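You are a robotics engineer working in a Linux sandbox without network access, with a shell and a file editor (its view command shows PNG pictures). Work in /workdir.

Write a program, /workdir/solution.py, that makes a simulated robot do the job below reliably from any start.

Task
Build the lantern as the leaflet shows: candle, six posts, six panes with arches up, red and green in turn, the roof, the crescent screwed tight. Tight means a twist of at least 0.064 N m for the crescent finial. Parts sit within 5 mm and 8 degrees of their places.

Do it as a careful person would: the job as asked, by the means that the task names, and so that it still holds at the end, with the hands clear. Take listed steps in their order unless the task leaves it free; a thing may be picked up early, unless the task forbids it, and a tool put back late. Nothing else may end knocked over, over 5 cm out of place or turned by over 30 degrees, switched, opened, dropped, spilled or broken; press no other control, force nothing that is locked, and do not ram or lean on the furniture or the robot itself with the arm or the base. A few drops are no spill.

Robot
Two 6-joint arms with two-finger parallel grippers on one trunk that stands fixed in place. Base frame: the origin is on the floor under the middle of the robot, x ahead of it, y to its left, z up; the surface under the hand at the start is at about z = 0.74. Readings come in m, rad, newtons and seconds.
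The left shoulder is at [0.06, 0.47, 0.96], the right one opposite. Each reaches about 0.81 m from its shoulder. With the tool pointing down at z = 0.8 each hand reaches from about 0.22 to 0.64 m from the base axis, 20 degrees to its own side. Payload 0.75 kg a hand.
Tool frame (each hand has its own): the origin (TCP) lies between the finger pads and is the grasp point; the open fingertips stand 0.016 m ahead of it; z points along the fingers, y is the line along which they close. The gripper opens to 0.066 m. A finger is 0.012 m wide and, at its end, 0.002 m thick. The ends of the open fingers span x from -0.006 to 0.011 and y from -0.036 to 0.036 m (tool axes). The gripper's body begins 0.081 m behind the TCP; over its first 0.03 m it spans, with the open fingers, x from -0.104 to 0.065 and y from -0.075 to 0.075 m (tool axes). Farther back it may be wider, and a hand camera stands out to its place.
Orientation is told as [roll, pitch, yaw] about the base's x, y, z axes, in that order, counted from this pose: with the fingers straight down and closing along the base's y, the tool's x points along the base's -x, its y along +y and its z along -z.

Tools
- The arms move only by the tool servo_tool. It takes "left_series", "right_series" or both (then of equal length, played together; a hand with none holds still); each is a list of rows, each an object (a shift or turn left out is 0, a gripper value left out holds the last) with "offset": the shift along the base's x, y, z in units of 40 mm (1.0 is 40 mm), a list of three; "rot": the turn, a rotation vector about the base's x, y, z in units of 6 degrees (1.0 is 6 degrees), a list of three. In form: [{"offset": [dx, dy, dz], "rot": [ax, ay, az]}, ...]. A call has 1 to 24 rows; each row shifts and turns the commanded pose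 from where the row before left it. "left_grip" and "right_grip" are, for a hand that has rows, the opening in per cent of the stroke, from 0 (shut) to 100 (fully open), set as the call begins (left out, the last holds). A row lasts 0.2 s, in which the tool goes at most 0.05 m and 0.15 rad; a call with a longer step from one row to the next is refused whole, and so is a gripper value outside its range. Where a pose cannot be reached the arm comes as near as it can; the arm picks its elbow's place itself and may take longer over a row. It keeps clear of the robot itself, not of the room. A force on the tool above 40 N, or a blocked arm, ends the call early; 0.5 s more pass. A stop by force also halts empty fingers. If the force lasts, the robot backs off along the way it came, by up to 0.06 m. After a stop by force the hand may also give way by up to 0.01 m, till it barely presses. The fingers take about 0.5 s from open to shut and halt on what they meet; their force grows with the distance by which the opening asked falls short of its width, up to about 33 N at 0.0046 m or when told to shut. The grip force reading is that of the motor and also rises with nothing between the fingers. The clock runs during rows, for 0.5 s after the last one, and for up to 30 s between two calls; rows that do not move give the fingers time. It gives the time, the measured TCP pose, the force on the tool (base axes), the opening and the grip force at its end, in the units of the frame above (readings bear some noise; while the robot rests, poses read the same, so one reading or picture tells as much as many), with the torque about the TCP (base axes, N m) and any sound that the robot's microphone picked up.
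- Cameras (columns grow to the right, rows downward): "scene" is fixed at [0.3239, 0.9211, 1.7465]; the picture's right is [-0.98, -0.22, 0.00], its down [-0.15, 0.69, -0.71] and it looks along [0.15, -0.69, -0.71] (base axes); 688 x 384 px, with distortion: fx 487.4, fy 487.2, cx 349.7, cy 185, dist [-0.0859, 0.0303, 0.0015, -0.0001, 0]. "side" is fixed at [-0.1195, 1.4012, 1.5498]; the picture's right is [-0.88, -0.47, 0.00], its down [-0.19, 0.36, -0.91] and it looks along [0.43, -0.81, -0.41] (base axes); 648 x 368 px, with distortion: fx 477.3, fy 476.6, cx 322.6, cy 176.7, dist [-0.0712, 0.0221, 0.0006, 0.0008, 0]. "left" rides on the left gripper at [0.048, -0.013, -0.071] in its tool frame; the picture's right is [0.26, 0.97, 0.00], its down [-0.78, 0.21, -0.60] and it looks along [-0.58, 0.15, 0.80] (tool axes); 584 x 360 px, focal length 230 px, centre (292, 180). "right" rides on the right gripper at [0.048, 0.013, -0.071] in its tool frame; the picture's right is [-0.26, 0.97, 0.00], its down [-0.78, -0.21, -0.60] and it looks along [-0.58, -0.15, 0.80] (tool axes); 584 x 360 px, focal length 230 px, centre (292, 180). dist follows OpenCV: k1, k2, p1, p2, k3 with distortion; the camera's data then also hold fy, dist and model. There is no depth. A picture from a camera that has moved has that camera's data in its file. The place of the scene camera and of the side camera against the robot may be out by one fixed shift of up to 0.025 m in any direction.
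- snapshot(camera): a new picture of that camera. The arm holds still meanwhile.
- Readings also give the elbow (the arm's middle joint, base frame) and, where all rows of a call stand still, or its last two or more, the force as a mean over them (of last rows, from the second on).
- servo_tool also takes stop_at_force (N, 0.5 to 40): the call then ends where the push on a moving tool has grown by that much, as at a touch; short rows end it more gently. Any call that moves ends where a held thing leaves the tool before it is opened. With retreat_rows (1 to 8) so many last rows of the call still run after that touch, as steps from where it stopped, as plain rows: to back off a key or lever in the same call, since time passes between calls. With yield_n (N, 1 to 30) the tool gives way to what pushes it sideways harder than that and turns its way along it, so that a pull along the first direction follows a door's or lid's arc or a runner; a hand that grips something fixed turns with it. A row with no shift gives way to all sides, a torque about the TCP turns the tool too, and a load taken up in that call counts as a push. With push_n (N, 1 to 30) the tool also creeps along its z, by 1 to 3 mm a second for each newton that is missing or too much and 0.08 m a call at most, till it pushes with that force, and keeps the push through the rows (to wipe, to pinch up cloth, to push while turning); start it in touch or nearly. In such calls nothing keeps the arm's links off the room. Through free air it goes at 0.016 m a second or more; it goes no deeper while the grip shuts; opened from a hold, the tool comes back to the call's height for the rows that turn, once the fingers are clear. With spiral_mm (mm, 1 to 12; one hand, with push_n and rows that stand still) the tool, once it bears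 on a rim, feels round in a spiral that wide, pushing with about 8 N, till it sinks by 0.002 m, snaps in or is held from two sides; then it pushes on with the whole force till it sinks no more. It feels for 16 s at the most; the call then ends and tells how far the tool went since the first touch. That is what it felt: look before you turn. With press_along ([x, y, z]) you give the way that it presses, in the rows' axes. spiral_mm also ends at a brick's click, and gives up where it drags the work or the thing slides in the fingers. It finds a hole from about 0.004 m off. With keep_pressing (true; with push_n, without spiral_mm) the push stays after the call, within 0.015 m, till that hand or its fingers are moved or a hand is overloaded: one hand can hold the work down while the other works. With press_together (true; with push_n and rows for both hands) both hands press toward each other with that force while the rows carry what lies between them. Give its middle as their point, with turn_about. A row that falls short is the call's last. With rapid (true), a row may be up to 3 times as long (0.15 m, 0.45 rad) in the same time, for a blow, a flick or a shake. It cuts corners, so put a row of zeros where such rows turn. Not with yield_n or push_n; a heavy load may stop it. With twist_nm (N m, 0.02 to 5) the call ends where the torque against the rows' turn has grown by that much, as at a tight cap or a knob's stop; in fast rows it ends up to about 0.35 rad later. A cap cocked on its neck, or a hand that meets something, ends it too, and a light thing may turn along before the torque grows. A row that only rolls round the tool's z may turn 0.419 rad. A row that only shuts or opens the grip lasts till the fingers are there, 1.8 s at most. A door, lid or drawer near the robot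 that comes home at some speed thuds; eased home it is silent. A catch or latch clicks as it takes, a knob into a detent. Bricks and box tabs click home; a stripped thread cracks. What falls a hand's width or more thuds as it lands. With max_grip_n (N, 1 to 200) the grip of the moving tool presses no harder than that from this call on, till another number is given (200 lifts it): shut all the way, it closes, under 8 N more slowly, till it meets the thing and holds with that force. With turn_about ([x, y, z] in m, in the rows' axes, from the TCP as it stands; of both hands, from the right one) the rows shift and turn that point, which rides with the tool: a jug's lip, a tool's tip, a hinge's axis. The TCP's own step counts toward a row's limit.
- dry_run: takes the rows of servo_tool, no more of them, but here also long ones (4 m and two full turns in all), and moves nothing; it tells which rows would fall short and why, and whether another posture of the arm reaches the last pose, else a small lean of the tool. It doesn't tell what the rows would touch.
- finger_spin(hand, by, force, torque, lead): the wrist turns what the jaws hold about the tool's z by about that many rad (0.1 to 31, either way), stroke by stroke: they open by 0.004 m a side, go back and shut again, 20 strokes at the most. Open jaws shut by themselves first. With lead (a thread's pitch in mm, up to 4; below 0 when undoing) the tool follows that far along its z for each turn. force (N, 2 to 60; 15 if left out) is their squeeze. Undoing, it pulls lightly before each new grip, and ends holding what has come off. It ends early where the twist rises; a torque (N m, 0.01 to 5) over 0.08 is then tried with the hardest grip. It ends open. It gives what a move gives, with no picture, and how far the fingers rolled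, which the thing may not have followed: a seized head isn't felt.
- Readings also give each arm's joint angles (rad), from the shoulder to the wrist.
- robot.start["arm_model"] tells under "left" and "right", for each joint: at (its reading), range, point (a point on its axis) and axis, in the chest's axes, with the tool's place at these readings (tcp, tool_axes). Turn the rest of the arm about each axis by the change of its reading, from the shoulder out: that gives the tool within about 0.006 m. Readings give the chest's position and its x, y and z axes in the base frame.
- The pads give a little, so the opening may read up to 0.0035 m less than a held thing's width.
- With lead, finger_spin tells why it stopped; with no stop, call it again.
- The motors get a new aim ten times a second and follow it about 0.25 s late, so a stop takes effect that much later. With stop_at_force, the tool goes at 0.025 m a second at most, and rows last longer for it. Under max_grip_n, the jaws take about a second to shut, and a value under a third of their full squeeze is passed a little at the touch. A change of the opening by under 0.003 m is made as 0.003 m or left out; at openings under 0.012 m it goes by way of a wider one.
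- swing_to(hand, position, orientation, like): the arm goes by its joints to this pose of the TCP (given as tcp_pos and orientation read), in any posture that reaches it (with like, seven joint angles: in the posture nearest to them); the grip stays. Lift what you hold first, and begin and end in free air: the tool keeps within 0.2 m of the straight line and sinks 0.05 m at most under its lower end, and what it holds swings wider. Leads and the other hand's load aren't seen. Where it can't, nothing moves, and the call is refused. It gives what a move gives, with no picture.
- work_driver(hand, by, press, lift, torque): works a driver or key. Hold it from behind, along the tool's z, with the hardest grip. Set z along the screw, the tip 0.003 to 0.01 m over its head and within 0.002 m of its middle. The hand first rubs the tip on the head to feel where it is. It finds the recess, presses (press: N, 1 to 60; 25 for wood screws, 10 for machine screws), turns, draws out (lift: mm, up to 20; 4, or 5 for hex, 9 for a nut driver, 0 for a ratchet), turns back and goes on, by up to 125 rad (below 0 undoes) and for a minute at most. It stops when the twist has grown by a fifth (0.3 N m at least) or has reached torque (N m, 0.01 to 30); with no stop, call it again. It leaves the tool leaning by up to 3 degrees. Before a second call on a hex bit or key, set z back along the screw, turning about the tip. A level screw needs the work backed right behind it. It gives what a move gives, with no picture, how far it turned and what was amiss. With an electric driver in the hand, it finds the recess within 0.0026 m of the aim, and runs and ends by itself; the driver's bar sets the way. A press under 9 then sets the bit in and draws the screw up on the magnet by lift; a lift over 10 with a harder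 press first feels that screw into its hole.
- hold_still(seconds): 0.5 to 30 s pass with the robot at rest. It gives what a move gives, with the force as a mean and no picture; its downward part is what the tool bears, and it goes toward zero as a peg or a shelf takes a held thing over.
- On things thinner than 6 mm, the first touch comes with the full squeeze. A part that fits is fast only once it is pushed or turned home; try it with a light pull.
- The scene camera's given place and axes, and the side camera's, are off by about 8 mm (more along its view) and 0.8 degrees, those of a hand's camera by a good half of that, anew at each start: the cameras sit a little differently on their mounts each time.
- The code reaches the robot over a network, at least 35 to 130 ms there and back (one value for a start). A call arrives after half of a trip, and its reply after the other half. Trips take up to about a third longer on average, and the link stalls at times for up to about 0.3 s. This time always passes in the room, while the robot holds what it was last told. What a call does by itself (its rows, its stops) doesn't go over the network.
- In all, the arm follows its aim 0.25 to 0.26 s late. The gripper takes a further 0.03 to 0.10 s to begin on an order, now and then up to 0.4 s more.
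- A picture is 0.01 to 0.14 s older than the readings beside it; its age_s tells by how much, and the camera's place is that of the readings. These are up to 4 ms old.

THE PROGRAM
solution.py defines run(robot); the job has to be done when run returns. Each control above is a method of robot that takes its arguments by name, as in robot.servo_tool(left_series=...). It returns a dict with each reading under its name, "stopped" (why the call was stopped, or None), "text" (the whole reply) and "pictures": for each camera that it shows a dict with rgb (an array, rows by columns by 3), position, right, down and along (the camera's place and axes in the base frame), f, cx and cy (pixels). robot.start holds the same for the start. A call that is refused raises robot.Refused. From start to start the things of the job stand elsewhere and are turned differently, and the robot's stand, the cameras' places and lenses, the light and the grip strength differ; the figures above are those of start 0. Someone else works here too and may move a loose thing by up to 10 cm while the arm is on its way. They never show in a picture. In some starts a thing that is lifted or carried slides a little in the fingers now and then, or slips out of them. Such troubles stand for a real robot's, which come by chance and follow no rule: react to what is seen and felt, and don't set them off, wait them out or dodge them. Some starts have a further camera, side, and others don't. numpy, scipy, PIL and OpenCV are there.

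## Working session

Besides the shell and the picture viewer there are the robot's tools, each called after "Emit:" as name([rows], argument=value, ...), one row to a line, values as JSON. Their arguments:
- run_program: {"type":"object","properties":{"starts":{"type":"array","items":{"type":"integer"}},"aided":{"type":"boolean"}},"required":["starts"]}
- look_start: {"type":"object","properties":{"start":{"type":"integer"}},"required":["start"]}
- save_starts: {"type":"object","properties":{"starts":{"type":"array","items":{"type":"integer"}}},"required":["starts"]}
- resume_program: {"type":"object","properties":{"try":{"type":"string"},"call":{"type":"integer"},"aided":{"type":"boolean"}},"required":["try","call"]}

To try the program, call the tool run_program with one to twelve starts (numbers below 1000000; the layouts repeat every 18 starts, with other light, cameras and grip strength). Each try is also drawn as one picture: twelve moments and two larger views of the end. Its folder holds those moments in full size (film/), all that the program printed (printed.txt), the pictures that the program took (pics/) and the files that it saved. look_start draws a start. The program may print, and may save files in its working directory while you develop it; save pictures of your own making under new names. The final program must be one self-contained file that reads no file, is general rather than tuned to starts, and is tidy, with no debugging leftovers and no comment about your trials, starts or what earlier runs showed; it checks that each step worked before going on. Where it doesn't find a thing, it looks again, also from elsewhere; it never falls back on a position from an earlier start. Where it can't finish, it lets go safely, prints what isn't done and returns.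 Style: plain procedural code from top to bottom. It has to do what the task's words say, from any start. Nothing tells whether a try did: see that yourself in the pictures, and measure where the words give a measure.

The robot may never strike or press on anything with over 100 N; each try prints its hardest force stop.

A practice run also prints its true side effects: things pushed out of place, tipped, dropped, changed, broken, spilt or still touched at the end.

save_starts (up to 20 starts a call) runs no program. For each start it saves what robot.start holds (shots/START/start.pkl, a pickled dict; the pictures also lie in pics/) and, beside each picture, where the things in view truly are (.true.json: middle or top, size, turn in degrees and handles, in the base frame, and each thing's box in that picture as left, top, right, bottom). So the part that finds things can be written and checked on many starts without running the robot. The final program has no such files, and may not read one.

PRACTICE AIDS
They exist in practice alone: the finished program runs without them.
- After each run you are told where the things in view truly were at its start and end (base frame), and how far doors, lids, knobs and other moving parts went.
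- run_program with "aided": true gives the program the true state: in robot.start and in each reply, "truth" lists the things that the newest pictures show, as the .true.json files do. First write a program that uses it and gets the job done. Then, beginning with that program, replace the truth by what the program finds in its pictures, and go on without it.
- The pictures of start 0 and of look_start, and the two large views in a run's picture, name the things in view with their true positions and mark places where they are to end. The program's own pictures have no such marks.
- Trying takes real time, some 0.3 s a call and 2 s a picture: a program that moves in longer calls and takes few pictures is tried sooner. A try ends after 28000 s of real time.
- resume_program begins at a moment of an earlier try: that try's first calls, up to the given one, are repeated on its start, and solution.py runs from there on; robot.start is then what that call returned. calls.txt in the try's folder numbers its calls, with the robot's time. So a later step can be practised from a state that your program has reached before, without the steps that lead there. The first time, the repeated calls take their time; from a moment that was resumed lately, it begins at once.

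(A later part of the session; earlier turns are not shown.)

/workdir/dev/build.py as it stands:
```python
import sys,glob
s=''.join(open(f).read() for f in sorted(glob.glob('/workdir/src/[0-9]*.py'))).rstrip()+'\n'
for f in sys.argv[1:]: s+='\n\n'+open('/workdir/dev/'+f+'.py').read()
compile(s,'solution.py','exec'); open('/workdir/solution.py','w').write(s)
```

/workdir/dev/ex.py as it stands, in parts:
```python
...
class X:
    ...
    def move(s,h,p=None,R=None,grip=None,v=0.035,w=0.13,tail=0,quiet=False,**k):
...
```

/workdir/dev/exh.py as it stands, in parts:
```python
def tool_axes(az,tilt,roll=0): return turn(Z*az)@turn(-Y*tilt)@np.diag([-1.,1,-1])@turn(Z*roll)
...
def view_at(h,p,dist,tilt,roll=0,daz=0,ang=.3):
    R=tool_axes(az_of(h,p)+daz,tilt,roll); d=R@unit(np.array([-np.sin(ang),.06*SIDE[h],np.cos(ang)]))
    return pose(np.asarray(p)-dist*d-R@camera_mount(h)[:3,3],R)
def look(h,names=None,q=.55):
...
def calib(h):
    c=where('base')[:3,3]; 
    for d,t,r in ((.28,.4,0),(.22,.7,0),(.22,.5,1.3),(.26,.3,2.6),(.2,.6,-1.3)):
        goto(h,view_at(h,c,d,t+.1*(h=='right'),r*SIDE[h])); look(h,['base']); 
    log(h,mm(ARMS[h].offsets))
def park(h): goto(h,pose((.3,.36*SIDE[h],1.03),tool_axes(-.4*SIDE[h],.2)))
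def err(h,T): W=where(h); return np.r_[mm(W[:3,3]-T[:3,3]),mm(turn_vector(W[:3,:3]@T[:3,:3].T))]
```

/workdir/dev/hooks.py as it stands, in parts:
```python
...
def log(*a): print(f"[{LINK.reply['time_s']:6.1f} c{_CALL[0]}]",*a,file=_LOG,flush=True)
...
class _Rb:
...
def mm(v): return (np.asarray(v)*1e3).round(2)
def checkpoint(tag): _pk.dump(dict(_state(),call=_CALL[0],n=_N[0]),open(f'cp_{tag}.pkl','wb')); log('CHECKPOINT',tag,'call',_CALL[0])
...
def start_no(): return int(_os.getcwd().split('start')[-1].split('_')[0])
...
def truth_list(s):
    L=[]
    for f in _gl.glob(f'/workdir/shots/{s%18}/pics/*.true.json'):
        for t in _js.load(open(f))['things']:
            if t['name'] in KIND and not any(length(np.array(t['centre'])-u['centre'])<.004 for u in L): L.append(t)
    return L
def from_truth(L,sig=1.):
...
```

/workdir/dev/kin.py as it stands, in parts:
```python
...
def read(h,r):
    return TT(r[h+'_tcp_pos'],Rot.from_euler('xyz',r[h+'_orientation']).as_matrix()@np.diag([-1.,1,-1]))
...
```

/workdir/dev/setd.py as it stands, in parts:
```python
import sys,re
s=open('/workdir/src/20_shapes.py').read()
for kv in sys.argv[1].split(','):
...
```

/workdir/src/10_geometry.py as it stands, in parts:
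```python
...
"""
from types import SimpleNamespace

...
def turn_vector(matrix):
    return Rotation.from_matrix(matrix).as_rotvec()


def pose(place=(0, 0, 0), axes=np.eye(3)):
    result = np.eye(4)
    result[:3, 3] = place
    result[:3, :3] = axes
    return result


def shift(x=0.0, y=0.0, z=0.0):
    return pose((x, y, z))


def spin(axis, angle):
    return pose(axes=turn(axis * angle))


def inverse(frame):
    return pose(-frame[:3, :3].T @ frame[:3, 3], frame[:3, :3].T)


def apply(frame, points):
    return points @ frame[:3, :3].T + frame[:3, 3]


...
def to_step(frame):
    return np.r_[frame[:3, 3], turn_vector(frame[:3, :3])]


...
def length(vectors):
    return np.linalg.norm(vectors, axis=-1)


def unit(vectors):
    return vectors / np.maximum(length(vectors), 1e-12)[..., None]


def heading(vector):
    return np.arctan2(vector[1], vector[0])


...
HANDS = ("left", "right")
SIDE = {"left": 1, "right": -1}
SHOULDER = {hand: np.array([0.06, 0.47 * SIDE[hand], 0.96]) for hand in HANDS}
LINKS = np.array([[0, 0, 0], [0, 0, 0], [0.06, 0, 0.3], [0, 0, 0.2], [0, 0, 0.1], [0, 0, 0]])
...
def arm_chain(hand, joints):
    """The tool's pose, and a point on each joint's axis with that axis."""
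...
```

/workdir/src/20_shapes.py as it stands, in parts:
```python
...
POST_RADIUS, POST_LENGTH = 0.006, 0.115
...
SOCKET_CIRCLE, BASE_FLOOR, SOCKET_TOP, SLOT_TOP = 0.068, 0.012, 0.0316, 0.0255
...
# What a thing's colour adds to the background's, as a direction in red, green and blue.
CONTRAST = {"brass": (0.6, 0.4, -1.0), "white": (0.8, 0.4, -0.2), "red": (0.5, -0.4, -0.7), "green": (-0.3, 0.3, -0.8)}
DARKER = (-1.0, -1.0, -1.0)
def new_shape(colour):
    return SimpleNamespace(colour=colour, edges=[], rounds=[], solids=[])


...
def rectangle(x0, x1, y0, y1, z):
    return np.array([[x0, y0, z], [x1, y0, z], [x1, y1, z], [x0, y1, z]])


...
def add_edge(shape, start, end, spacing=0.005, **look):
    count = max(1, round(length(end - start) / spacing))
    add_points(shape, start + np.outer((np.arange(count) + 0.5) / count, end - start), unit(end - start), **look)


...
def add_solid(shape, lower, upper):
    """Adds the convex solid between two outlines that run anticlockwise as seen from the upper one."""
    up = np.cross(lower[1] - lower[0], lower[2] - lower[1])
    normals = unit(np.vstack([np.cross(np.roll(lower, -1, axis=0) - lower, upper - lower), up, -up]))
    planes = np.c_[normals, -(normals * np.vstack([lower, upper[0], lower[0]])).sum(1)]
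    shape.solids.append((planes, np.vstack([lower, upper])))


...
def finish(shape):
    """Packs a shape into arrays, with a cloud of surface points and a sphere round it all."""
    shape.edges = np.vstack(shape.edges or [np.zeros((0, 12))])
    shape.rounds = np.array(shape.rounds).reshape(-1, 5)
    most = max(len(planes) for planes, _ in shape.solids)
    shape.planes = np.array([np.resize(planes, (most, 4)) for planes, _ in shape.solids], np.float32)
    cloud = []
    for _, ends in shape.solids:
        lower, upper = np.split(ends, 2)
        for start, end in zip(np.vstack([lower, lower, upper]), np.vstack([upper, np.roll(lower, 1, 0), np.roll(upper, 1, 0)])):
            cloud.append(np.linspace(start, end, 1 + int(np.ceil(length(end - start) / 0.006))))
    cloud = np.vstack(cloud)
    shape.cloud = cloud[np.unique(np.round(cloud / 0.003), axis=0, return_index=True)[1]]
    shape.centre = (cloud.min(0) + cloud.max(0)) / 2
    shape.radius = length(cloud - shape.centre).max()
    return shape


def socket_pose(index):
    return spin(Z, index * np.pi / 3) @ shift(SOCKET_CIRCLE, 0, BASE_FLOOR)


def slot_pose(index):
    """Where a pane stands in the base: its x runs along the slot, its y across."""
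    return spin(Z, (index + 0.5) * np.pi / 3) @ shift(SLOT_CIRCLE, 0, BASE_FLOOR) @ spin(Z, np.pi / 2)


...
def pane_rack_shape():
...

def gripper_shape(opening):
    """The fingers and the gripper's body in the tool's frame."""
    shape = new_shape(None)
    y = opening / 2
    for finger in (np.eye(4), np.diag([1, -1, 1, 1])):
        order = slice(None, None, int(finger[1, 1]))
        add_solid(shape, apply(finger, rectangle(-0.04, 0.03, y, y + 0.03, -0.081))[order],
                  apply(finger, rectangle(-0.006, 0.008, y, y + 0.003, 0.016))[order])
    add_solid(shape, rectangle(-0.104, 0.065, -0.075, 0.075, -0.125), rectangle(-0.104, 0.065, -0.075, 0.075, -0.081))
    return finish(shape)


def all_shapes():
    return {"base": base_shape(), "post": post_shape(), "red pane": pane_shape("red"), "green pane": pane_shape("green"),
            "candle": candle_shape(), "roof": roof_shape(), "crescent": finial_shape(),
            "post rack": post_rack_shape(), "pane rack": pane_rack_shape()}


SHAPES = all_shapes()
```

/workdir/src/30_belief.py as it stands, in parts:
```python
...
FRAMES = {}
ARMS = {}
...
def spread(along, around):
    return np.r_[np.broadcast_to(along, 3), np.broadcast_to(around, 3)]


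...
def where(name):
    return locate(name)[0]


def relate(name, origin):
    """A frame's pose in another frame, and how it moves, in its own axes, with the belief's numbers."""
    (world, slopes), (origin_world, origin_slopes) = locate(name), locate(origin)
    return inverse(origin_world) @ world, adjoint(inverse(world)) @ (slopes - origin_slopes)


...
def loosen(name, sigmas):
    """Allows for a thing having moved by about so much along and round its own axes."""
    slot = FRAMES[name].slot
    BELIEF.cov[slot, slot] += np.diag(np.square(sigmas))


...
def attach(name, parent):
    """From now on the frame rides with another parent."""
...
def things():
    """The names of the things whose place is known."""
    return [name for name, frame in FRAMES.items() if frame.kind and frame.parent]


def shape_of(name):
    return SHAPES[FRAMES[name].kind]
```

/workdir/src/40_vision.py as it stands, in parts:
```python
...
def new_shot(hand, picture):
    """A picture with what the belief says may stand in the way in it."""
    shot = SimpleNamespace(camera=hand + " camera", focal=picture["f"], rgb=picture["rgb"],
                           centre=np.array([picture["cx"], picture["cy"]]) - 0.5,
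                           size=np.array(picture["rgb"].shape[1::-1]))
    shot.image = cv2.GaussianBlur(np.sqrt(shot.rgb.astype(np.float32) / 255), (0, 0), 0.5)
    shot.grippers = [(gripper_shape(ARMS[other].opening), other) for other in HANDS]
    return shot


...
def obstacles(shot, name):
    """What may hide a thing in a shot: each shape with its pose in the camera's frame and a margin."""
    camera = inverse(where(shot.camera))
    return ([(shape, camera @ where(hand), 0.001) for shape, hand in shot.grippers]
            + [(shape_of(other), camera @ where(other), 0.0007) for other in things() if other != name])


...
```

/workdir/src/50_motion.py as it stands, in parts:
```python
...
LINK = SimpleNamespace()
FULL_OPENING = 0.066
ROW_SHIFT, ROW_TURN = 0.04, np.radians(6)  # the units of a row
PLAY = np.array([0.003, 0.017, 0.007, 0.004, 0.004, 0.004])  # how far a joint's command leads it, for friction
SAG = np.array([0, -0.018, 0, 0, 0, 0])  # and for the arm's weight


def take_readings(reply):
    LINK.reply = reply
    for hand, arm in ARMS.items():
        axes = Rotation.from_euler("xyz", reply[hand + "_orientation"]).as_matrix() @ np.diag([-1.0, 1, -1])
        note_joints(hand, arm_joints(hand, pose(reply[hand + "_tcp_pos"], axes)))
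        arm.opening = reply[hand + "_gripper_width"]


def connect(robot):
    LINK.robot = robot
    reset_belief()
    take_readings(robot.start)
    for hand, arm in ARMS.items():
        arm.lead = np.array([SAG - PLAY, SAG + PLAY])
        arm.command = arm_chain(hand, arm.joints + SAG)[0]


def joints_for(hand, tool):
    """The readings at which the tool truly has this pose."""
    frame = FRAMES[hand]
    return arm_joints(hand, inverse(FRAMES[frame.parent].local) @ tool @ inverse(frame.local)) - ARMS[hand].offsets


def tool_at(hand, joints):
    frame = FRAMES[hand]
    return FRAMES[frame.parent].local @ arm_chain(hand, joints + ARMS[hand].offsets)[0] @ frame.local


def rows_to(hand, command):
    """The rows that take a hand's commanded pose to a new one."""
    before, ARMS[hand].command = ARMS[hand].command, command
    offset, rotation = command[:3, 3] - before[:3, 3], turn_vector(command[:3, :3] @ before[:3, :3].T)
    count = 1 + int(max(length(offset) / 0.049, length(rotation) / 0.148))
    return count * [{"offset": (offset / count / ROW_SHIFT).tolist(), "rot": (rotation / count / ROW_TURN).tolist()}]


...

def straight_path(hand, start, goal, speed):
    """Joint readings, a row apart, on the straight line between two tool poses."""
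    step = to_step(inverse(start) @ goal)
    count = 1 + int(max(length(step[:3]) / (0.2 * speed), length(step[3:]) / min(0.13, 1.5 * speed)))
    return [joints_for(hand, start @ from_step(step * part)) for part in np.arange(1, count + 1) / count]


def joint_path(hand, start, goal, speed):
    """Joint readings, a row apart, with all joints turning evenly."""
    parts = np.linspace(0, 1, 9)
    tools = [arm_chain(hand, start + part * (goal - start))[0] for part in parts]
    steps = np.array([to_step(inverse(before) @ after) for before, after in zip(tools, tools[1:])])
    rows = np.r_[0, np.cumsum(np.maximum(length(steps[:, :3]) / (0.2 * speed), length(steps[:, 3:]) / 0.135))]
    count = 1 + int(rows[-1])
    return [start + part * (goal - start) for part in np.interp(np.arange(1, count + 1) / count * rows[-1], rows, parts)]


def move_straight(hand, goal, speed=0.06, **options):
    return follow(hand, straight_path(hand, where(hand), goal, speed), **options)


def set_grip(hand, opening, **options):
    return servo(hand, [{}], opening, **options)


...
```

```bash
cd /workdir; python3 - <<'E'
s=open('src/20_shapes.py').read()
a=s.index('def gripper_shape'); b=s.index('def all_shapes')
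s=s[:a]+'''def add_box(shape, x0, x1, y0, y1, z0, z1):
    add_solid(shape, rectangle(x0, x1, y0, y1, z0), rectangle(x0, x1, y0, y1, z1))


@lru_cache(maxsize=None)
def fingers_shape(opening):
    """Both fingers in the tool's frame."""
    shape = new_shape("black")
    for side in (1, -1):
        root, tip, knuckle, carriage = (
            ((outline + Y * opening / 2) * (1, side, 1))[::side]
            for outline in (rectangle(-0.0248, 0.0215, 0.0058, 0.031, -0.05), rectangle(-0.0015, 0.0088, 0, 0.0002, 0.0159),
                            rectangle(-0.024, 0.03, 0.005, 0.033, -0.047), rectangle(-0.028, 0.038, 0.002, 0.036, -0.082)))
        add_solid(shape, root, tip)
        add_solid(shape, carriage, knuckle)
        add_edge(shape, tip[0], tip[1], 0.001)
        for start, end in zip(root, tip):
            if start[0] > 0 or abs(start[1]) < opening / 2 + 0.01:
                add_edge(shape, 0.6 * start + 0.4 * end, end, 0.002)
    return finish(shape)


def palm_shape():
    """The gripper behind its fingers: rail, camera, the housing opposite, and wrist."""
    shape = new_shape("black")
    add_box(shape, -0.034, 0.036, -0.076, 0.076, -0.12, -0.081)
    add_box(shape, 0.036, 0.068, -0.026, 0.026, -0.095, -0.066)
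    add_box(shape, -0.118, -0.034, -0.028, 0.028, -0.15, -0.081)
    add_box(shape, -0.036, 0.036, -0.036, 0.036, -0.23, -0.12)
    return finish(shape)


def limb_shape():
    shape = new_shape("black")
    add_box(shape, -0.035, 0.035, -0.035, 0.035, -0.03, 0.33)
    return finish(shape)


'''+s[b:]
s=s.replace('"pane rack": pane_rack_shape()}','"pane rack": pane_rack_shape(), "palm": palm_shape(), "limb": limb_shape()}')
s=s.replace('CONTRAST = {"brass": (0.6, 0.4, -1.0), "white": (0.8, 0.4, -0.2), "red"','CONTRAST = {"brass": (0.6, 0.4, -1.0), "white": (0.8, 0.4, -0.2), "black": (-0.5, -0.5, -0.5),\n            "red"')
s=s.replace("    shape.centre = (cloud.min(0)","    shape.vertices = np.vstack([ends for _, ends in shape.solids])\n    shape.centre = (cloud.min(0)")
open('src/20_shapes.py','w').write(s)
s=open('src/10_geometry.py').read()
s=s.replace("from types import","from functools import lru_cache\nfrom types import").replace('SIDE = {"left": 1, "right": -1}','SIDE = {"left": 1, "right": -1}\nOTHER = {"left": "right", "right": "left"}')
open('src/10_geometry.py','w').write(s)
s=open('src/30_belief.py').read()
s=s.replace('''def shape_of(name):
    return SHAPES[FRAMES[name].kind]
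''','''def shape_of(name):
    return fingers_shape(round(ARMS[name].opening, 4)) if name in ARMS else SHAPES[FRAMES[name].kind]


def arm_parts(hand, joints, opening):
    """An arm's shapes with their poses, fingers first, for these readings."""
    tool, points, axes = arm_chain(hand, joints + ARMS[hand].offsets)
    tool = FRAMES[hand + " stand"].local @ tool @ FRAMES[hand].local
    parts = [(fingers_shape(round(opening, 4)), tool), (SHAPES["palm"], tool)]
    for start, end in ((points[2], points[4]), (points[1], points[2])):
        along = unit(end - start)
        parts.append((SHAPES["limb"], pose(start, np.c_[np.cross(axes[1], along), axes[1], along])))
    return parts
''')
open('src/30_belief.py','w').write(s)
s=open('src/40_vision.py').read()
s=s.replace('''    """A picture with what the belief says may stand in the way in it."""
    shot = SimpleNamespace(camera''','''    shot = SimpleNamespace(hand=hand, camera''').replace('''    shot.grippers = [(gripper_shape(ARMS[other].opening), other) for other in HANDS]\n''','')
s=s.replace('''    camera = inverse(where(shot.camera))
    return ([(shape, camera @ where(hand), 0.001) for shape, hand in shot.grippers]
            + [(shape_of(other), camera @ where(other), 0.0007) for other in things() if other != name])
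''','''    camera, other = inverse(where(shot.camera)), OTHER[shot.hand]
    return ([(shape, camera @ frame, 0.001) for shape, frame in arm_parts(other, ARMS[other].joints, ARMS[other].opening)]
            + [(shape_of(thing), camera @ where(thing), 0.0006) for thing in [shot.hand] + things() if thing != name])
''')
open('src/40_vision.py','w').write(s)
s=open('src/50_motion.py').read()
s=s.replace("PLAY = np.array([0.003, 0.017, 0.007, 0.004, 0.004, 0.004])","PLAY = np.array([0.002, 0.017, 0.005, 0.0025, 0.003, 0.003])").replace("SAG = np.array([0, -0.018, 0, 0, 0, 0])  # and for the arm's weight","SAG = np.array([0, -0.018, 0, 0, 0, 0])  # and for the arm's weight\nLEAST_STEP = np.array([0.0005, 0.001, 0.001, 0.002, 0.001, 0.002])  # a joint is not asked for less")
s=s.replace('''        arm.lead = np.array([SAG - PLAY, SAG + PLAY])
        arm.command = arm_chain(hand, arm.joints + SAG)[0]
''','''        arm.sag, arm.aim = SAG.copy(), arm.joints + SAG
''')
a=s.index('def rows_to'); b=s.index('def straight_path')
s=s[:a]+'''def rows_to(hand, aim):
    """The rows that take an arm's command to new joint angles."""
    arm = ARMS[hand]
    before, after, arm.aim = arm_chain(hand, arm.aim)[0], arm_chain(hand, aim)[0], aim
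    offset, rotation = after[:3, 3] - before[:3, 3], turn_vector(after[:3, :3] @ before[:3, :3].T)
    count = 1 + int(max(length(offset) / 0.049, length(rotation) / 0.148))
    return count * [{"offset": (offset / count / ROW_SHIFT).tolist(), "rot": (rotation / count / ROW_TURN).tolist()}]


def servo(hand, rows, opening=None, **options):
    """Plays rows; returns why the arm stopped early, or None."""
    if opening is not None:
        options[hand + "_grip"] = 100 * opening / FULL_OPENING
    for first in range(0, len(rows), 24):
        take_readings(LINK.robot.servo_tool(**{hand + "_series": rows[first:first + 24]}, **options))
        if LINK.reply["stopped"]:
            ARMS[hand].aim = ARMS[hand].joints + ARMS[hand].sag
            return LINK.reply["stopped"]
    return None


def follow(hand, path, free=True, **options):
    """Goes through joint readings, one to a row, with each joint's command leading it by its friction.

    In free air, how far the joints end behind their commands is kept for the next move.
    """
    arm = ARMS[hand]
    start, reached, way, rows = arm.joints, arm.joints, np.zeros(6), []
    for joints in path:
        moves = np.abs(joints - reached) > LEAST_STEP
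        way, reached = np.where(moves, np.sign(joints - reached), way), np.where(moves, joints, reached)
        rows += rows_to(hand, np.where(way == 0, arm.aim, reached + arm.sag + way * PLAY))
    stopped = servo(hand, rows + [{}], **options)
    if free and not stopped:
        arm.sag = arm.sag + np.abs(way) * (reached - arm.joints) * (0.8 if np.abs(arm.joints - start).max() > 0.2 else 0.5)
    return stopped


'''+s[b:]
s=s.replace('''def set_grip''','''def line_up(hand, goal, tip, tolerance, tries=6):
    """Nudges waist and wrist till a point that rides with the tool is plumb with its place at the goal."""
    arm = ARMS[hand]
    for attempt in range(tries + 1):
        here = apply(where(hand), tip)
        miss = (apply(goal, tip) - here)[:2]
        if length(miss) < tolerance or attempt == tries:
            return length(miss)
        _, points, axes = arm_chain(hand, arm.joints + arm.offsets)
        effects = np.cross(axes, here - points)[[0, 4], :2]
        steps = np.linalg.lstsq(effects.T, miss, rcond=0.1)[0]
        steps[np.abs(steps) * length(effects) < tolerance / 2] = 0
        follow(hand, [arm.joints + np.array([steps[0], 0, 0, 0, steps[1], 0])])


def set_grip''')
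open('src/50_motion.py','w').write(s)
E
cat > src/55_paths.py <<'E'
# ---------------------------------------------------------------- room to move

LOWEST_JOINTS = np.array([-2.9, -1.7, 0.42, -2.8, 0.25, -2.95])
HIGHEST_JOINTS = np.array([2.9, 1.15, 2.7, 2.8, 2.1, 2.95])
ROOMY = 0.03  # a gap larger than this counts as this


def within_reach(joints):
    return (joints >= LOWEST_JOINTS).all() and (joints <= HIGHEST_JOINTS).all()


def depth_gap(shape, frame, points):
    """About how near some points come to a shape's solids; below zero inside them."""
    local = apply(inverse(frame), points)
    local = local[length(local - shape.centre) < shape.radius + ROOMY]
    if not len(local):
        return ROOMY
    planes = shape.planes.transpose(1, 0, 2)
    return float((planes[..., :3] @ local.T.astype(np.float32) + planes[..., 3:]).max(0).min())


def surroundings(hand, ignore=()):
    """All that a hand and its load could run into: the things and the other arm."""
    other = OTHER[hand]
    parts = [(shape_of(name), where(name)) for name in things() if name not in ignore and not rides_on(name, hand)]
    parts += arm_parts(other, ARMS[other].joints, ARMS[other].opening)
    return pack(parts)


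def pack(parts):
    return SimpleNamespace(parts=parts, cloud=np.vstack([apply(frame, shape.cloud) for shape, frame in parts]),
                           centres=np.array([apply(frame, shape.centre) for shape, frame in parts]),
                           radii=np.array([shape.radius for shape, _ in parts]), floor=where("mat")[2, 3])


def rides_on(name, ancestor):
    parent = FRAMES[name].parent
    return parent is not None and (parent == ancestor or rides_on(parent, ancestor))


def load_of(hand):
    """What a hand holds: shapes with their poses in the tool's frame."""
    return [(shape_of(name), relate(name, hand)[0]) for name in things() if rides_on(name, hand)]


def gap(parts, room):
    """The least gap between some shapes and the room round them."""
    least = ROOMY
    for shape, frame in parts:
        vertices = apply(frame, shape.vertices)
        least = min(least, vertices[:, 2].min() - room.floor)
        near = np.flatnonzero(length(room.centres - apply(frame, shape.centre)) < room.radii + shape.radius + ROOMY)
        if len(near):
            least = min(least, depth_gap(shape, frame, room.cloud), *(depth_gap(*room.parts[index], vertices) for index in near))
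    return least


def arm_gap(hand, joints, opening, room, load=()):
    parts = arm_parts(hand, joints, opening)
    return gap(parts[:3] + [(shape, parts[0][1] @ local) for shape, local in load], room)


def raised(hand, joints, height):
    """The readings with the tool lifted to a height, drawn in as far as the arm's reach demands."""
    tool = tool_at(hand, joints)
    if tool[2, 3] >= height:
        return joints
    tool[2, 3] = height
    return np.clip(joints_for(hand, tool), LOWEST_JOINTS, HIGHEST_JOINTS)


def plan_path(hand, start, goal, opening, room, load, speed, margin=0.012):
    """The lowest path between two postures that keeps the margin, or as much as its ends do; else None."""
    def gap_at(joints):
        return arm_gap(hand, joints, opening, room, load)

    ends = [(tool_at(hand, joints)[:3, 3], gap_at(joints)) for joints in (start, goal)]

    def clear(joints):
        place = tool_at(hand, joints)[:3, 3]
        return gap_at(joints) >= min(margin, *(room_there - 0.001 + 0.1 * length(place - end) for end, room_there in ends))

    lower = min(place[2] for place, _ in ends)
    for height in lower + np.array([0, 0.03, 0.06, 0.09, 0.12, 0.15, 0.19, 0.24, 0.3]):
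        stops = [start, raised(hand, start, height), raised(hand, goal, height), goal]
        legs = [leg for leg in zip(stops, stops[1:]) if leg[0] is not leg[1]]
        probes = [joints for leg in legs for joints in joint_path(hand, *leg, 0.06, 0.06)]
        if all(clear(probes[index]) for first in range(5) for index in range(first, len(probes), 5)):
            return [joints for leg in legs for joints in joint_path(hand, *leg, speed)]
    return None


E
python3 - <<'E'
s=open('/workdir/src/50_motion.py').read()
s=s.replace("def joint_path(hand, start, goal, speed):","def joint_path(hand, start, goal, speed, row_turn=0.135):").replace("length(steps[:, 3:]) / 0.135","length(steps[:, 3:]) / row_turn")
open('/workdir/src/50_motion.py','w').write(s)
E
cat >> dev/exh.py <<'E'
def trav(h,T,opening=None,speed=.18):
    t=_tm.process_time(); q=joints_for(h,T); o=max(ARMS[h].opening,opening or 0)
    if not within_reach(q): log('UNREACHABLE',h,q)
    P=plan_path(h,ARMS[h].joints,q,o,surroundings(h),load_of(h),speed)
    if P is None: log('NO PATH',h); P=joint_path(h,ARMS[h].joints,q,speed)
    log('trav',h,len(P),'rows cpu',round(_tm.process_time()-t,2)); return follow(h,P,**({} if opening is None else dict(opening=opening)))
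def best_grasp(h,Tos,point,yaws,tilts,opening,ignore=()):
    room=surroundings(h,ignore); best=None
    for yaw in yaws:
        for tilt in tilts:
            G=pose(point,tool_axes(yaw,tilt))@shift(-.003,0,0); c=abs(tilt)
            for To in Tos:
                q=joints_for(h,To@G); q2=joints_for(h,shift(z=.035)@To@G)
                if not(within_reach(q) and within_reach(q2)): c=1e9; break
                c+=.05*abs(q[5])+.1*abs(q[3])+(best is not None and c>best[0] or 100*max(0,.004-arm_gap(h,q,opening,room))*10)
            if best is None or c<best[0]: best=(c,G,yaw,tilt)
    log('grasp',h,np.array([best[0],best[2],best[3]])); return best[1]
def pick(h,n,G,opening,force=None,lift=.035):
    trav(h,shift(z=.05)@where(n)@G,opening); look(h); move_straight(h,shift(z=.015)@where(n)@G); look(h)
    move_straight(h,where(n)@G); line_up(h,where(n)@G,np.zeros(3),.0007); log('at grasp',err(h,where(n)@G))
    set_grip(h,0,max_grip_n=force or 200); log('gripped',n,mm(ARMS[h].opening),LINK.reply[h+'_grasp_force'],err(h,where(n)@G)); attach(n,h); loosen(n,spread(.001,.02))
    if lift: move_straight(h,shift(z=lift)@where(h)); look(h); log('in hand',n,mm(to_step(G@FRAMES[n].local)),mm(ARMS[h].opening))
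def rel(n,goal): return mm(to_step(inverse(goal)@relate(n,'base')[0]))
def place(h,n,goal,rim,opening,off=(0,0),over=.003):
    T=lambda z:where('base')@shift(*off,z)@goal@inverse(FRAMES[n].local); o=OTHER[h]
    trav(h,T(rim+.02)); loosen(n,spread(.0005,.01)); look(h); look(o); move_straight(h,T(rim+.004)); look(h); look(o)
    line_up(h,T(rim+.004),FRAMES[n].local[:3,3],.0004); log('hover',n,rel(n,goal))
    for z in (rim-.004,-over):
        d=T(z)[2,3]-where(h)[2,3]; follow(h,straight_path(h,where(h),shift(z=d)@where(h),.04),free=False); log(' pushed',mm(z),rel(n,goal),LINK.reply[h+'_ft_force'],mm(ARMS[h].opening))
    loosen(n,spread(.002,.02)); loosen('base',spread((.001,.001,0),(0,0,.01))); look(o); log(' seen',rel(n,goal))
    set_grip(h,opening); attach(n,'base'); loosen(n,spread(.002,.02)); move_straight(h,shift(z=.04)@where(h)); look(o); look(h); log(' left',rel(n,goal),mm(FRAMES['base'].local[:3,3]))
E
cat > dev/e3.py <<'E'
def run(robot):
    connect(_Rb(robot)); from_truth(truth_list(start_no()))
    park('right'); calib('left'); look('left',['left']); park('left'); calib('right'); look('right',['right']); checkpoint('a')
    Y12=np.arange(12)*np.pi/6; h='left'
    trav('right',view_at('right',where('base')[:3,3]+.03*Z,.25,.9))
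    c=where('candle'); goal=shift(z=BASE_FLOOR)@spin(Z,heading(relate('candle','base')[0][:,0]))
    G=best_grasp(h,[c,where('base')@goal],(0,0,.035),Y12,(0,.2,.4,.6),.055); pick(h,'candle',G,.055); place(h,'candle',goal,.006,.055,over=.001); checkpoint('b')
    B=where('base'); new=shift(.35-B[0,3],0-B[1,3])@B; k=min(range(6),key=lambda k:(B@slot_pose(k))[0,3]-.5*(B@slot_pose(k))[1,3])
    G=slot_pose(k)@best_grasp(h,[B@slot_pose(k),new@slot_pose(k)],(0,0,.018),(0,np.pi),(-.4,-.2,0,.2,.4),.025,['base'])
    trav('right',view_at('right',new[:3,3]+.03*Z,.25,.9)); pick(h,'base',G,.025,lift=0)
    move_straight(h,new@G,.05,free=False); log('dragged',err(h,new@G),LINK.reply[h+'_ft_force']); loosen('base',spread(.003,.05)); look('right'); log(mm(to_step(G@FRAMES['base'].local)))
    set_grip(h,.025); attach('base','mat'); loosen('base',spread(.003,.05)); move_straight(h,shift(z=.08)@where(h)); look('right'); look(h); log('base',mm(to_step(inverse(new)@where('base')))); checkpoint('c')
    order=sorted(range(6),key=lambda k:(where('base')@socket_pose(k))[1,3]); posts=sorted([n for n in things() if FRAMES[n].kind=='post'],key=lambda n:where(n)[1,3])
    for n,k,off in zip(posts,order,((0,0),(0,0),(.001,0),(0,.001),(-.002,0),(0,-.002))):
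        goal=socket_pose(k); goal=goal@spin(Z,heading(relate(n,'base')[0][:,0])-k*np.pi/3-.6)
        G=best_grasp(h,[where(n),where('base')@goal],(0,0,POST_LENGTH-.008),Y12,(0,.15,.3),.03); pick(h,n,G,.03); place(h,n,goal,.02,.025,off)
    checkpoint('d')
E
python3 - <<'E'
s=open('/workdir/dev/hooks.py').read()
s+='''
_run=None
def guarded(f):
    def g(robot):
        try: f(robot)
        except Exception: log(_tb.format_exc()); raise
    return g
'''
open('/workdir/dev/hooks.py','w').write(s)
E
echo "run=guarded(run)" > dev/tail.py; python3 dev/build.py hooks exh e3 tail
```

```text
(no output)
```

Emit:
run_program(starts=[3])

```text
start 3: the program ran to its end; ended at 253 s after 227 calls; force stops 0; side effects: none; picture: runs/010_start3/film.png
truly, at the start (base frame, m): lantern base middle [0.483, -0.008, 0.768], turned -91.0 degrees; battery candle middle [0.309, 0.048, 0.785], turned 37.0 degrees; brass post middle [0.312, 0.284, 0.817], turned -91.0 degrees; red pane middle [0.339, -0.203, 0.816], turned -91.0 degrees; brass post middle [0.311, 0.224, 0.817], turned -91.0 degrees; green pane middle [0.414, -0.204, 0.816], turned -91.0 degrees; brass post middle [0.31, 0.164, 0.817], turned -91.0 degrees; red pane middle [0.489, -0.205, 0.816], turned -91.0 degrees; brass post middle [0.372, 0.284, 0.817], turned -91.0 degrees; green pane middle [0.338, -0.288, 0.816], turned -91.0 degrees; brass post middle [0.371, 0.224, 0.817], turned -91.0 degrees; red pane middle [0.413, -0.289, 0.816], turned -91.0 degrees; brass post middle [0.37, 0.164, 0.817], turned -91.0 degrees; green pane middle [0.488, -0.29, 0.816], turned -91.0 degrees; lantern roof middle [0.544, 0.173, 0.796], turned -180.0 degrees; crescent finial middle [0.412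, -0.135, 0.761], turned 14.0 degrees
truly, at the end (base frame, m): lantern base middle [0.37, 0.008, 0.768], turned -88.0 degrees; battery candle middle [0.369, 0.009, 0.799], turned 40.0 degrees; brass post middle [0.368, 0.076, 0.821], turned -124.0 degrees; red pane middle [0.337, -0.203, 0.816], turned -91.0 degrees; brass post middle [0.31, 0.04, 0.821], turned -124.0 degrees; green pane middle [0.412, -0.204, 0.816], turned -91.0 degrees; brass post middle [0.313, -0.028, 0.821], turned -125.0 degrees; red pane middle [0.488, -0.205, 0.816], turned -91.0 degrees; brass post middle [0.428, 0.044, 0.821], turned -124.0 degrees; green pane middle [0.336, -0.288, 0.816], turned -91.0 degrees; brass post middle [0.43, -0.023, 0.821], turned -124.0 degrees; red pane middle [0.411, -0.289, 0.816], turned -91.0 degrees; brass post middle [0.373, -0.06, 0.821], turned -125.0 degrees; green pane middle [0.487, -0.29, 0.816], turned -91.0 degrees; lantern roof middle [0.542, 0.173, 0.796], turned -180.0 degrees; crescent finial middle [0.41, -0.134, 0.761], turned 14.0 degrees
```

```bash
cd /workdir; sed -n '13,200p' runs/010_start3/log.txt | grep -vE "shot|trav" | cut -c9-140; grep shot runs/010_start3/log.txt | sed -n '13,16p;22,26p;42,51p' | cut -c9-330
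```

```text
c25] right [  8.47  -8.46   6.08   1.42 -23.84  25.18]
c26] CHECKPOINT a call 26
c26] UNREACHABLE right [ 0.83  0.3   2.2  -3.13  0.28  3.11]
c27] grasp left [0.44 4.71 0.4 ]
c34] at grasp [ -0.41  -0.22  -1.1  -12.86   1.45  -0.58]
c35] gripped candle 36.5 33.1 [ -0.31  -0.22  -1.2  -12.87   1.45  -0.58]
c37] in hand candle [ 0.77  0.2   1.15  9.72 -8.92  0.83] 36.5
c49] hover candle [-0.74  0.13  7.85  7.3  10.76 -4.45]
c50]  pushed 2.0 [ 0.02 -0.83  2.53  3.21 10.67 -0.39] [-1.0, 0.1, 7.0] 36.5
c51]  pushed -1.0 [ 0.07 -0.68  1.44  5.18 10.67  1.65] [-13.9, 15.1, 8.7] 36.5
c52]  seen [ 1.09 -0.1   2.   16.92 53.32  1.46]
c56]  left [ 1.    0.28  1.36 25.01 87.45 -0.51] [33.2  -7.28  0.19]
c56] CHECKPOINT b call 56
c56] grasp left [ 0.48  3.14 -0.2 ]
c56] UNREACHABLE right [ 1.01  0.13  2.48 -3.14  0.39 -3.17]
c67] at grasp [ 0.3  -0.49 -0.44  3.35  3.9  -0.78]
c68] gripped base 9.3 32.8 [ 0.19  0.01 -0.43  4.31  6.85 -1.39]
c69] dragged [ 30.13  13.52  -0.08   7.07 -27.35  56.26] [22.3, -3.9, -1.1]
c70] [  6.84   0.95  -1.27 -27.1   -7.13   1.14]
c74] base [-8.17 21.24  0.1   0.97  0.35 47.84]
c74] CHECKPOINT c call 74
c74] grasp left [0.34 5.76 0.3 ]
c80] at grasp [-0.2   0.59  0.11 -2.81 -1.25 -0.26]
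c81] gripped post 3 10.7 33.4 [ 0.2   0.09  0.1  -5.97 -2.89 -0.87]
c83] in hand post 3 [ 0.75 -1.34 -0.57 -9.36 13.14  0.99] 10.7
c91] hover post 3 [ 0.11  0.12 23.03 -1.   -3.03 -6.79]
c92]  pushed 16.0 [-0.44  0.25 16.84 -0.94 -2.89 -8.8 ] [2.3, -2.3, 5.5] 10.4
c93]  pushed -3.0 [-0.42  0.1  -0.77 -1.2  -3.44 -8.8 ] [1.1, -1.8, 6.3] 10.4
c94]  seen [ 0.21  1.24 -0.76 -8.11 -9.55 -9.47]
c98]  left [ 0.26 -0.05 -0.89 -5.91  1.38 -8.91] [-78.12   7.89   0.15]
c98] grasp left [0.02 5.76 0.  ]
c103] at grasp [-0.25  0.29  0.75  0.81 -2.38 -0.39]
c104] gripped post 0 10.7 32.4 [-0.26  0.49 -0.45  1.77 -0.61 -2.39]
c106] in hand post 0 [  1.06  -1.4   -1.1  -10.14  10.5    2.61] 10.7
c116] hover post 0 [ 0.36 -0.08 23.14  2.79 -0.07 -6.66]
c117]  pushed 16.0 [ 0.03 -0.06 15.02  3.    0.31 -6.52] [0.6, -1.6, 3.3] 10.7
c118]  pushed -3.0 [ 0.94 -0.37 -0.63  1.35 -2.51 -8.23] [0.0, -1.5, 9.3] 10.7
c119]  seen [ 0.45  1.25 -0.63 -4.12 -0.27 -6.46]
c123]  left [  0.32   2.98  -0.28 -13.44  -0.3   -7.47] [-78.16   7.96   0.37]
c123] grasp left [0.34 5.76 0.3 ]
c131] at grasp [-0.34  0.38 -1.15  4.47 -0.03  3.36]
c132] gripped post 4 10.4 33.0 [ 0.15  0.67 -1.26  3.08 -0.36  1.04]
c134] in hand post 4 [  1.12  -2.32   1.03 -19.15  11.97  -0.88] 10.4
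c146] hover post 4 [ 0.72 -0.8  20.89  8.81  9.99 -2.21]
c147]  pushed 16.0 [ 1.89 -1.01 16.98  8.64  7.8  -1.84] [-10.7, 14.1, -1.0] 10.4
c148]  pushed -3.0 [ 5.78 -2.66  1.55  4.81 -2.63 -0.94] [0.7, -0.6, 4.0] 10.7
c149]  seen [ 5.82 -2.16  1.54  4.82 -2.7  -0.67]
c153]  left [ 0.73 -0.25 -1.11 -5.05 -4.31 -2.05] [-78.11   7.95   0.22]
c153] grasp left [0.02 5.76 0.  ]
c158] at grasp [-0.51  0.35  0.49 -0.08 -2.55  3.97]
c159] gripped post 1 10.7 33.5 [-0.62  0.34  0.19 -3.08  0.32  3.94]
c161] in hand post 1 [ 1.17 -1.15 -2.18 -7.57  9.37 -3.87] 10.7
c168] hover post 1 [ 0.76  0.86 22.53 -2.58 10.27  4.1 ]
c169]  pushed 16.0 [ 1.91  0.73 16.42 -3.32  4.99  4.07] [0.4, -1.2, 3.9] 10.7
c170]  pushed -3.0 [ 1.81 -0.53 -3.03 -7.93  7.55  3.98] [0.5, -1.0, 7.5] 10.7
c171]  seen [  0.02   0.63  -3.06 -15.89  21.24   4.67]
c175]  left [ -0.54   1.92  -0.64 -20.65  -1.41   4.29] [-77.97   7.9    0.27]
c175] grasp left [0.01 5.76 0.  ]
c180] at grasp [ 0.47 -0.13  0.9  -1.89  0.22  3.73]
c181] gripped post 5 10.7 33.5 [ 0.26 -0.03  0.5   0.88  0.97  3.76]
c183] in hand post 5 [ 0.7  -0.84 -2.16 -7.97  6.5  -3.39] 10.7
c195] hover post 5 [-0.66  0.18 14.37  2.13 -1.03 -4.66]
c196]  pushed 16.0 [-1.8   0.6  13.98  2.33  3.46 -4.72] [3.4, -6.6, 2.4] 10.7
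c197]  pushed -3.0 [-2.75  1.86  0.13  5.91  1.73 -4.67] [4.5, -5.7, 7.7] 10.7
c198]  seen [ -0.49   2.22   0.18   0.64 -21.86  -6.25]
c202]  left [-0.22 -0.02 -1.13 -4.59  1.93 -6.06] [-77.92   7.92   0.22]
c202] grasp left [0.02 5.76 0.  ]
c207] at grasp [-0.49 -0.1  -0.68  1.38 -0.08 -7.4 ]
c208] gripped post 2 10.7 33.4 [-0.49 -0.   -1.18  2.38  1.66 -7.4 ]
c210] in hand post 2 [  2.25  -1.74  -0.56 -12.78  -1.61   7.89] 10.7
c220] hover post 2 [-1.4  -1.46 23.53  5.97  4.1  -8.28]
c221]  pushed 16.0 [ 1.65 -2.01 17.35  2.9  -3.32 -8.26] [1.5, -0.5, 5.6] 10.7
c222]  pushed -3.0 [ 4.84 -1.92  1.96  2.27 -8.64 -8.3 ] [4.1, -4.9, 13.8] 10.7
c223]  seen [ 4.81 -1.64  1.95  2.24 -8.69 -8.3 ]
c227]  left [ 1.42 -2.34 -0.7   0.77 -9.66 -8.49] [-77.8    7.95   0.21]
c227] CHECKPOINT d call 227
c29] shot 13 left pane rack:0.60/77/3.6 base:0.72/305/4.0 roof:0.75/138/1.7 post rack:X0.54/25/1.7 pane 2:0.57/46/1.5 pane 4:0.62/85/4.0 pane 5:0.72/135/5.3 candle:0.65/94/4.2 crescent:0.76/92/0.7
c31] shot 14 left pane rack:0.57/74/3.1 base:0.66/252/2.6 roof:0.82/55/0.7 post rack:X0.45/29/2.0 pane 1:0.78/25/1.0 pane 2:0.58/63/1.0 pane 4:0.63/114/1.6 pane 5:0.73/139/2.0 candle:X0.53/93/2.8 crescent:0.76/92/2.4
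c37] shot 15 left pane rack:0.59/52/1.2 base:0.73/125/1.8 roof:0.81/90/0.9 post rack:X0.54/28/1.7 pane 2:0.56/55/0.8 pane 5:0.72/140/2.1 candle:X0.49/92/1.4 crescent:0.71/44/1.4
c39] shot 16 left pane rack:0.56/34/1.0 base:0.65/287/1.2 roof:0.77/35/1.9 candle:X0.46/92/1.3 crescent:0.72/94/1.4
c56] shot 22 left pane rack:X0.53/43/1.8 base:0.71/286/1.9 roof:0.79/30/0.8 candle:X0.31/91/2.0 crescent:0.75/99/1.3
c61] shot 23 left base:0.70/354/1.5 post rack:0.59/84/1.6 post 3:X0.85/15/0.3 candle:X0.33/78/0.8
c63] shot 24 left base:0.60/217/1.2 post rack:X0.51/40/0.8 candle:X0.34/59/2.1
c70] shot 25 right pane rack:0.79/77/1.9 base:0.74/427/2.8 roof:0.83/218/1.7 post rack:0.69/119/1.1 pane 3:0.57/49/4.4 pane 5:0.94/32/2.3 post 1:X0.93/12/0.4 candle:0.67/83/1.9 crescent:0.79/136/1.9
c73] shot 26 right pane rack:0.78/76/0.7 base:0.76/532/3.1 roof:0.81/277/1.5 post rack:0.72/178/0.4 pane 3:0.60/50/1.1 pane 5:0.77/44/0.1 post 0:X0.93/13/0.3 post 1:X0.93/12/0.3 post 3:0.93/53/0.4 post 4:X0.92/18/1.0 candle:0.67/86/2.0 crescent:0.81/136/1.0
c109] shot 42 right pane rack:0.78/76/1.1 base:0.74/458/1.8 roof:0.82/232/0.8 post rack:0.74/189/1.3 pane 3:0.65/55/0.7 pane 5:0.93/36/2.0 post 0:0.82/57/2.2 post 3:0.83/53/0.2 post 4:0.92/36/0.6 candle:0.70/86/0.8 crescent:0.79/136/0.8
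c111] shot 43 left pane rack:0.57/35/2.7 base:0.71/495/3.9 roof:0.79/96/2.2 pane 2:0.58/60/2.2 pane 4:0.73/31/0.7 post 0:X0.52/63/0.5 candle:X0.19/94/1.9 crescent:0.63/32/0.7
c112] shot 44 right pane rack:0.79/76/0.6 base:0.75/446/1.1 roof:0.81/225/0.1 post rack:0.74/189/1.4 pane 3:0.64/56/1.0 pane 5:0.93/35/1.7 post 0:0.82/55/1.4 post 3:0.83/53/0.2 post 4:0.91/36/0.5 candle:0.77/67/0.5 crescent:0.79/136/0.5
c119] shot 45 right pane rack:0.79/76/0.6 base:0.73/442/0.7 roof:0.82/224/0.4 post rack:0.74/189/1.1 pane 3:0.67/56/0.6 pane 5:0.93/30/1.2 post 0:0.84/35/0.8 post 3:0.83/53/0.4 post 4:0.92/36/0.5 candle:0.76/70/0.5 crescent:0.79/136/0.7
c122] shot 46 right pane rack:0.80/76/0.5 base:0.74/439/0.8 roof:0.82/225/0.3 post rack:0.74/189/1.0 pane 3:0.61/58/0.8 pane 5:0.93/31/1.2 post 0:0.88/53/1.1 post 3:0.82/53/0.4 post 4:0.93/36/0.4 candle:0.76/72/0.6 crescent:0.78/136/0.7
c123] shot 47 left pane rack:X0.48/80/4.7 base:0.71/485/1.8 roof:0.78/114/2.6 pane 1:0.63/142/1.7 pane 2:0.64/87/1.3 pane 4:0.63/142/0.9 pane 5:0.64/61/1.2 post 0:X0.50/60/1.4 candle:X0.20/94/1.8 crescent:0.67/109/2.0
c125] shot 48 left pane rack:0.60/26/0.5 base:0.70/486/2.1 roof:0.72/329/1.5 post rack:0.67/66/1.3 post 3:0.79/29/0.2 post 4:0.75/60/1.4 post 5:0.77/55/1.6 candle:X0.30/85/2.7 crescent:0.71/72/1.0
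c127] shot 49 left base:0.67/399/0.9 roof:0.75/254/1.7 post rack:0.65/79/1.6 post 4:0.69/60/1.4 post 5:0.77/60/1.8 candle:X0.22/61/0.3
c134] shot 50 left pane rack:X0.59/15/1.6 base:0.69/460/1.6 roof:0.78/137/0.9 post rack:0.68/78/1.5 pane 4:X0.52/13/0.4 post 3:0.71/22/0.3 post 4:0.75/64/2.1 post 5:0.79/60/2.0 candle:X0.25/86/1.1 crescent:0.64/50/0.5
c136] shot 51 left pane rack:X0.43/81/3.2 base:0.70/148/1.4 roof:0.78/29/0.9 pane 3:X0.41/56/0.8 pane 4:0.61/24/1.1 post 3:0.78/60/1.8 post 4:0.76/64/1.7 crescent:0.74/125/1.5
```

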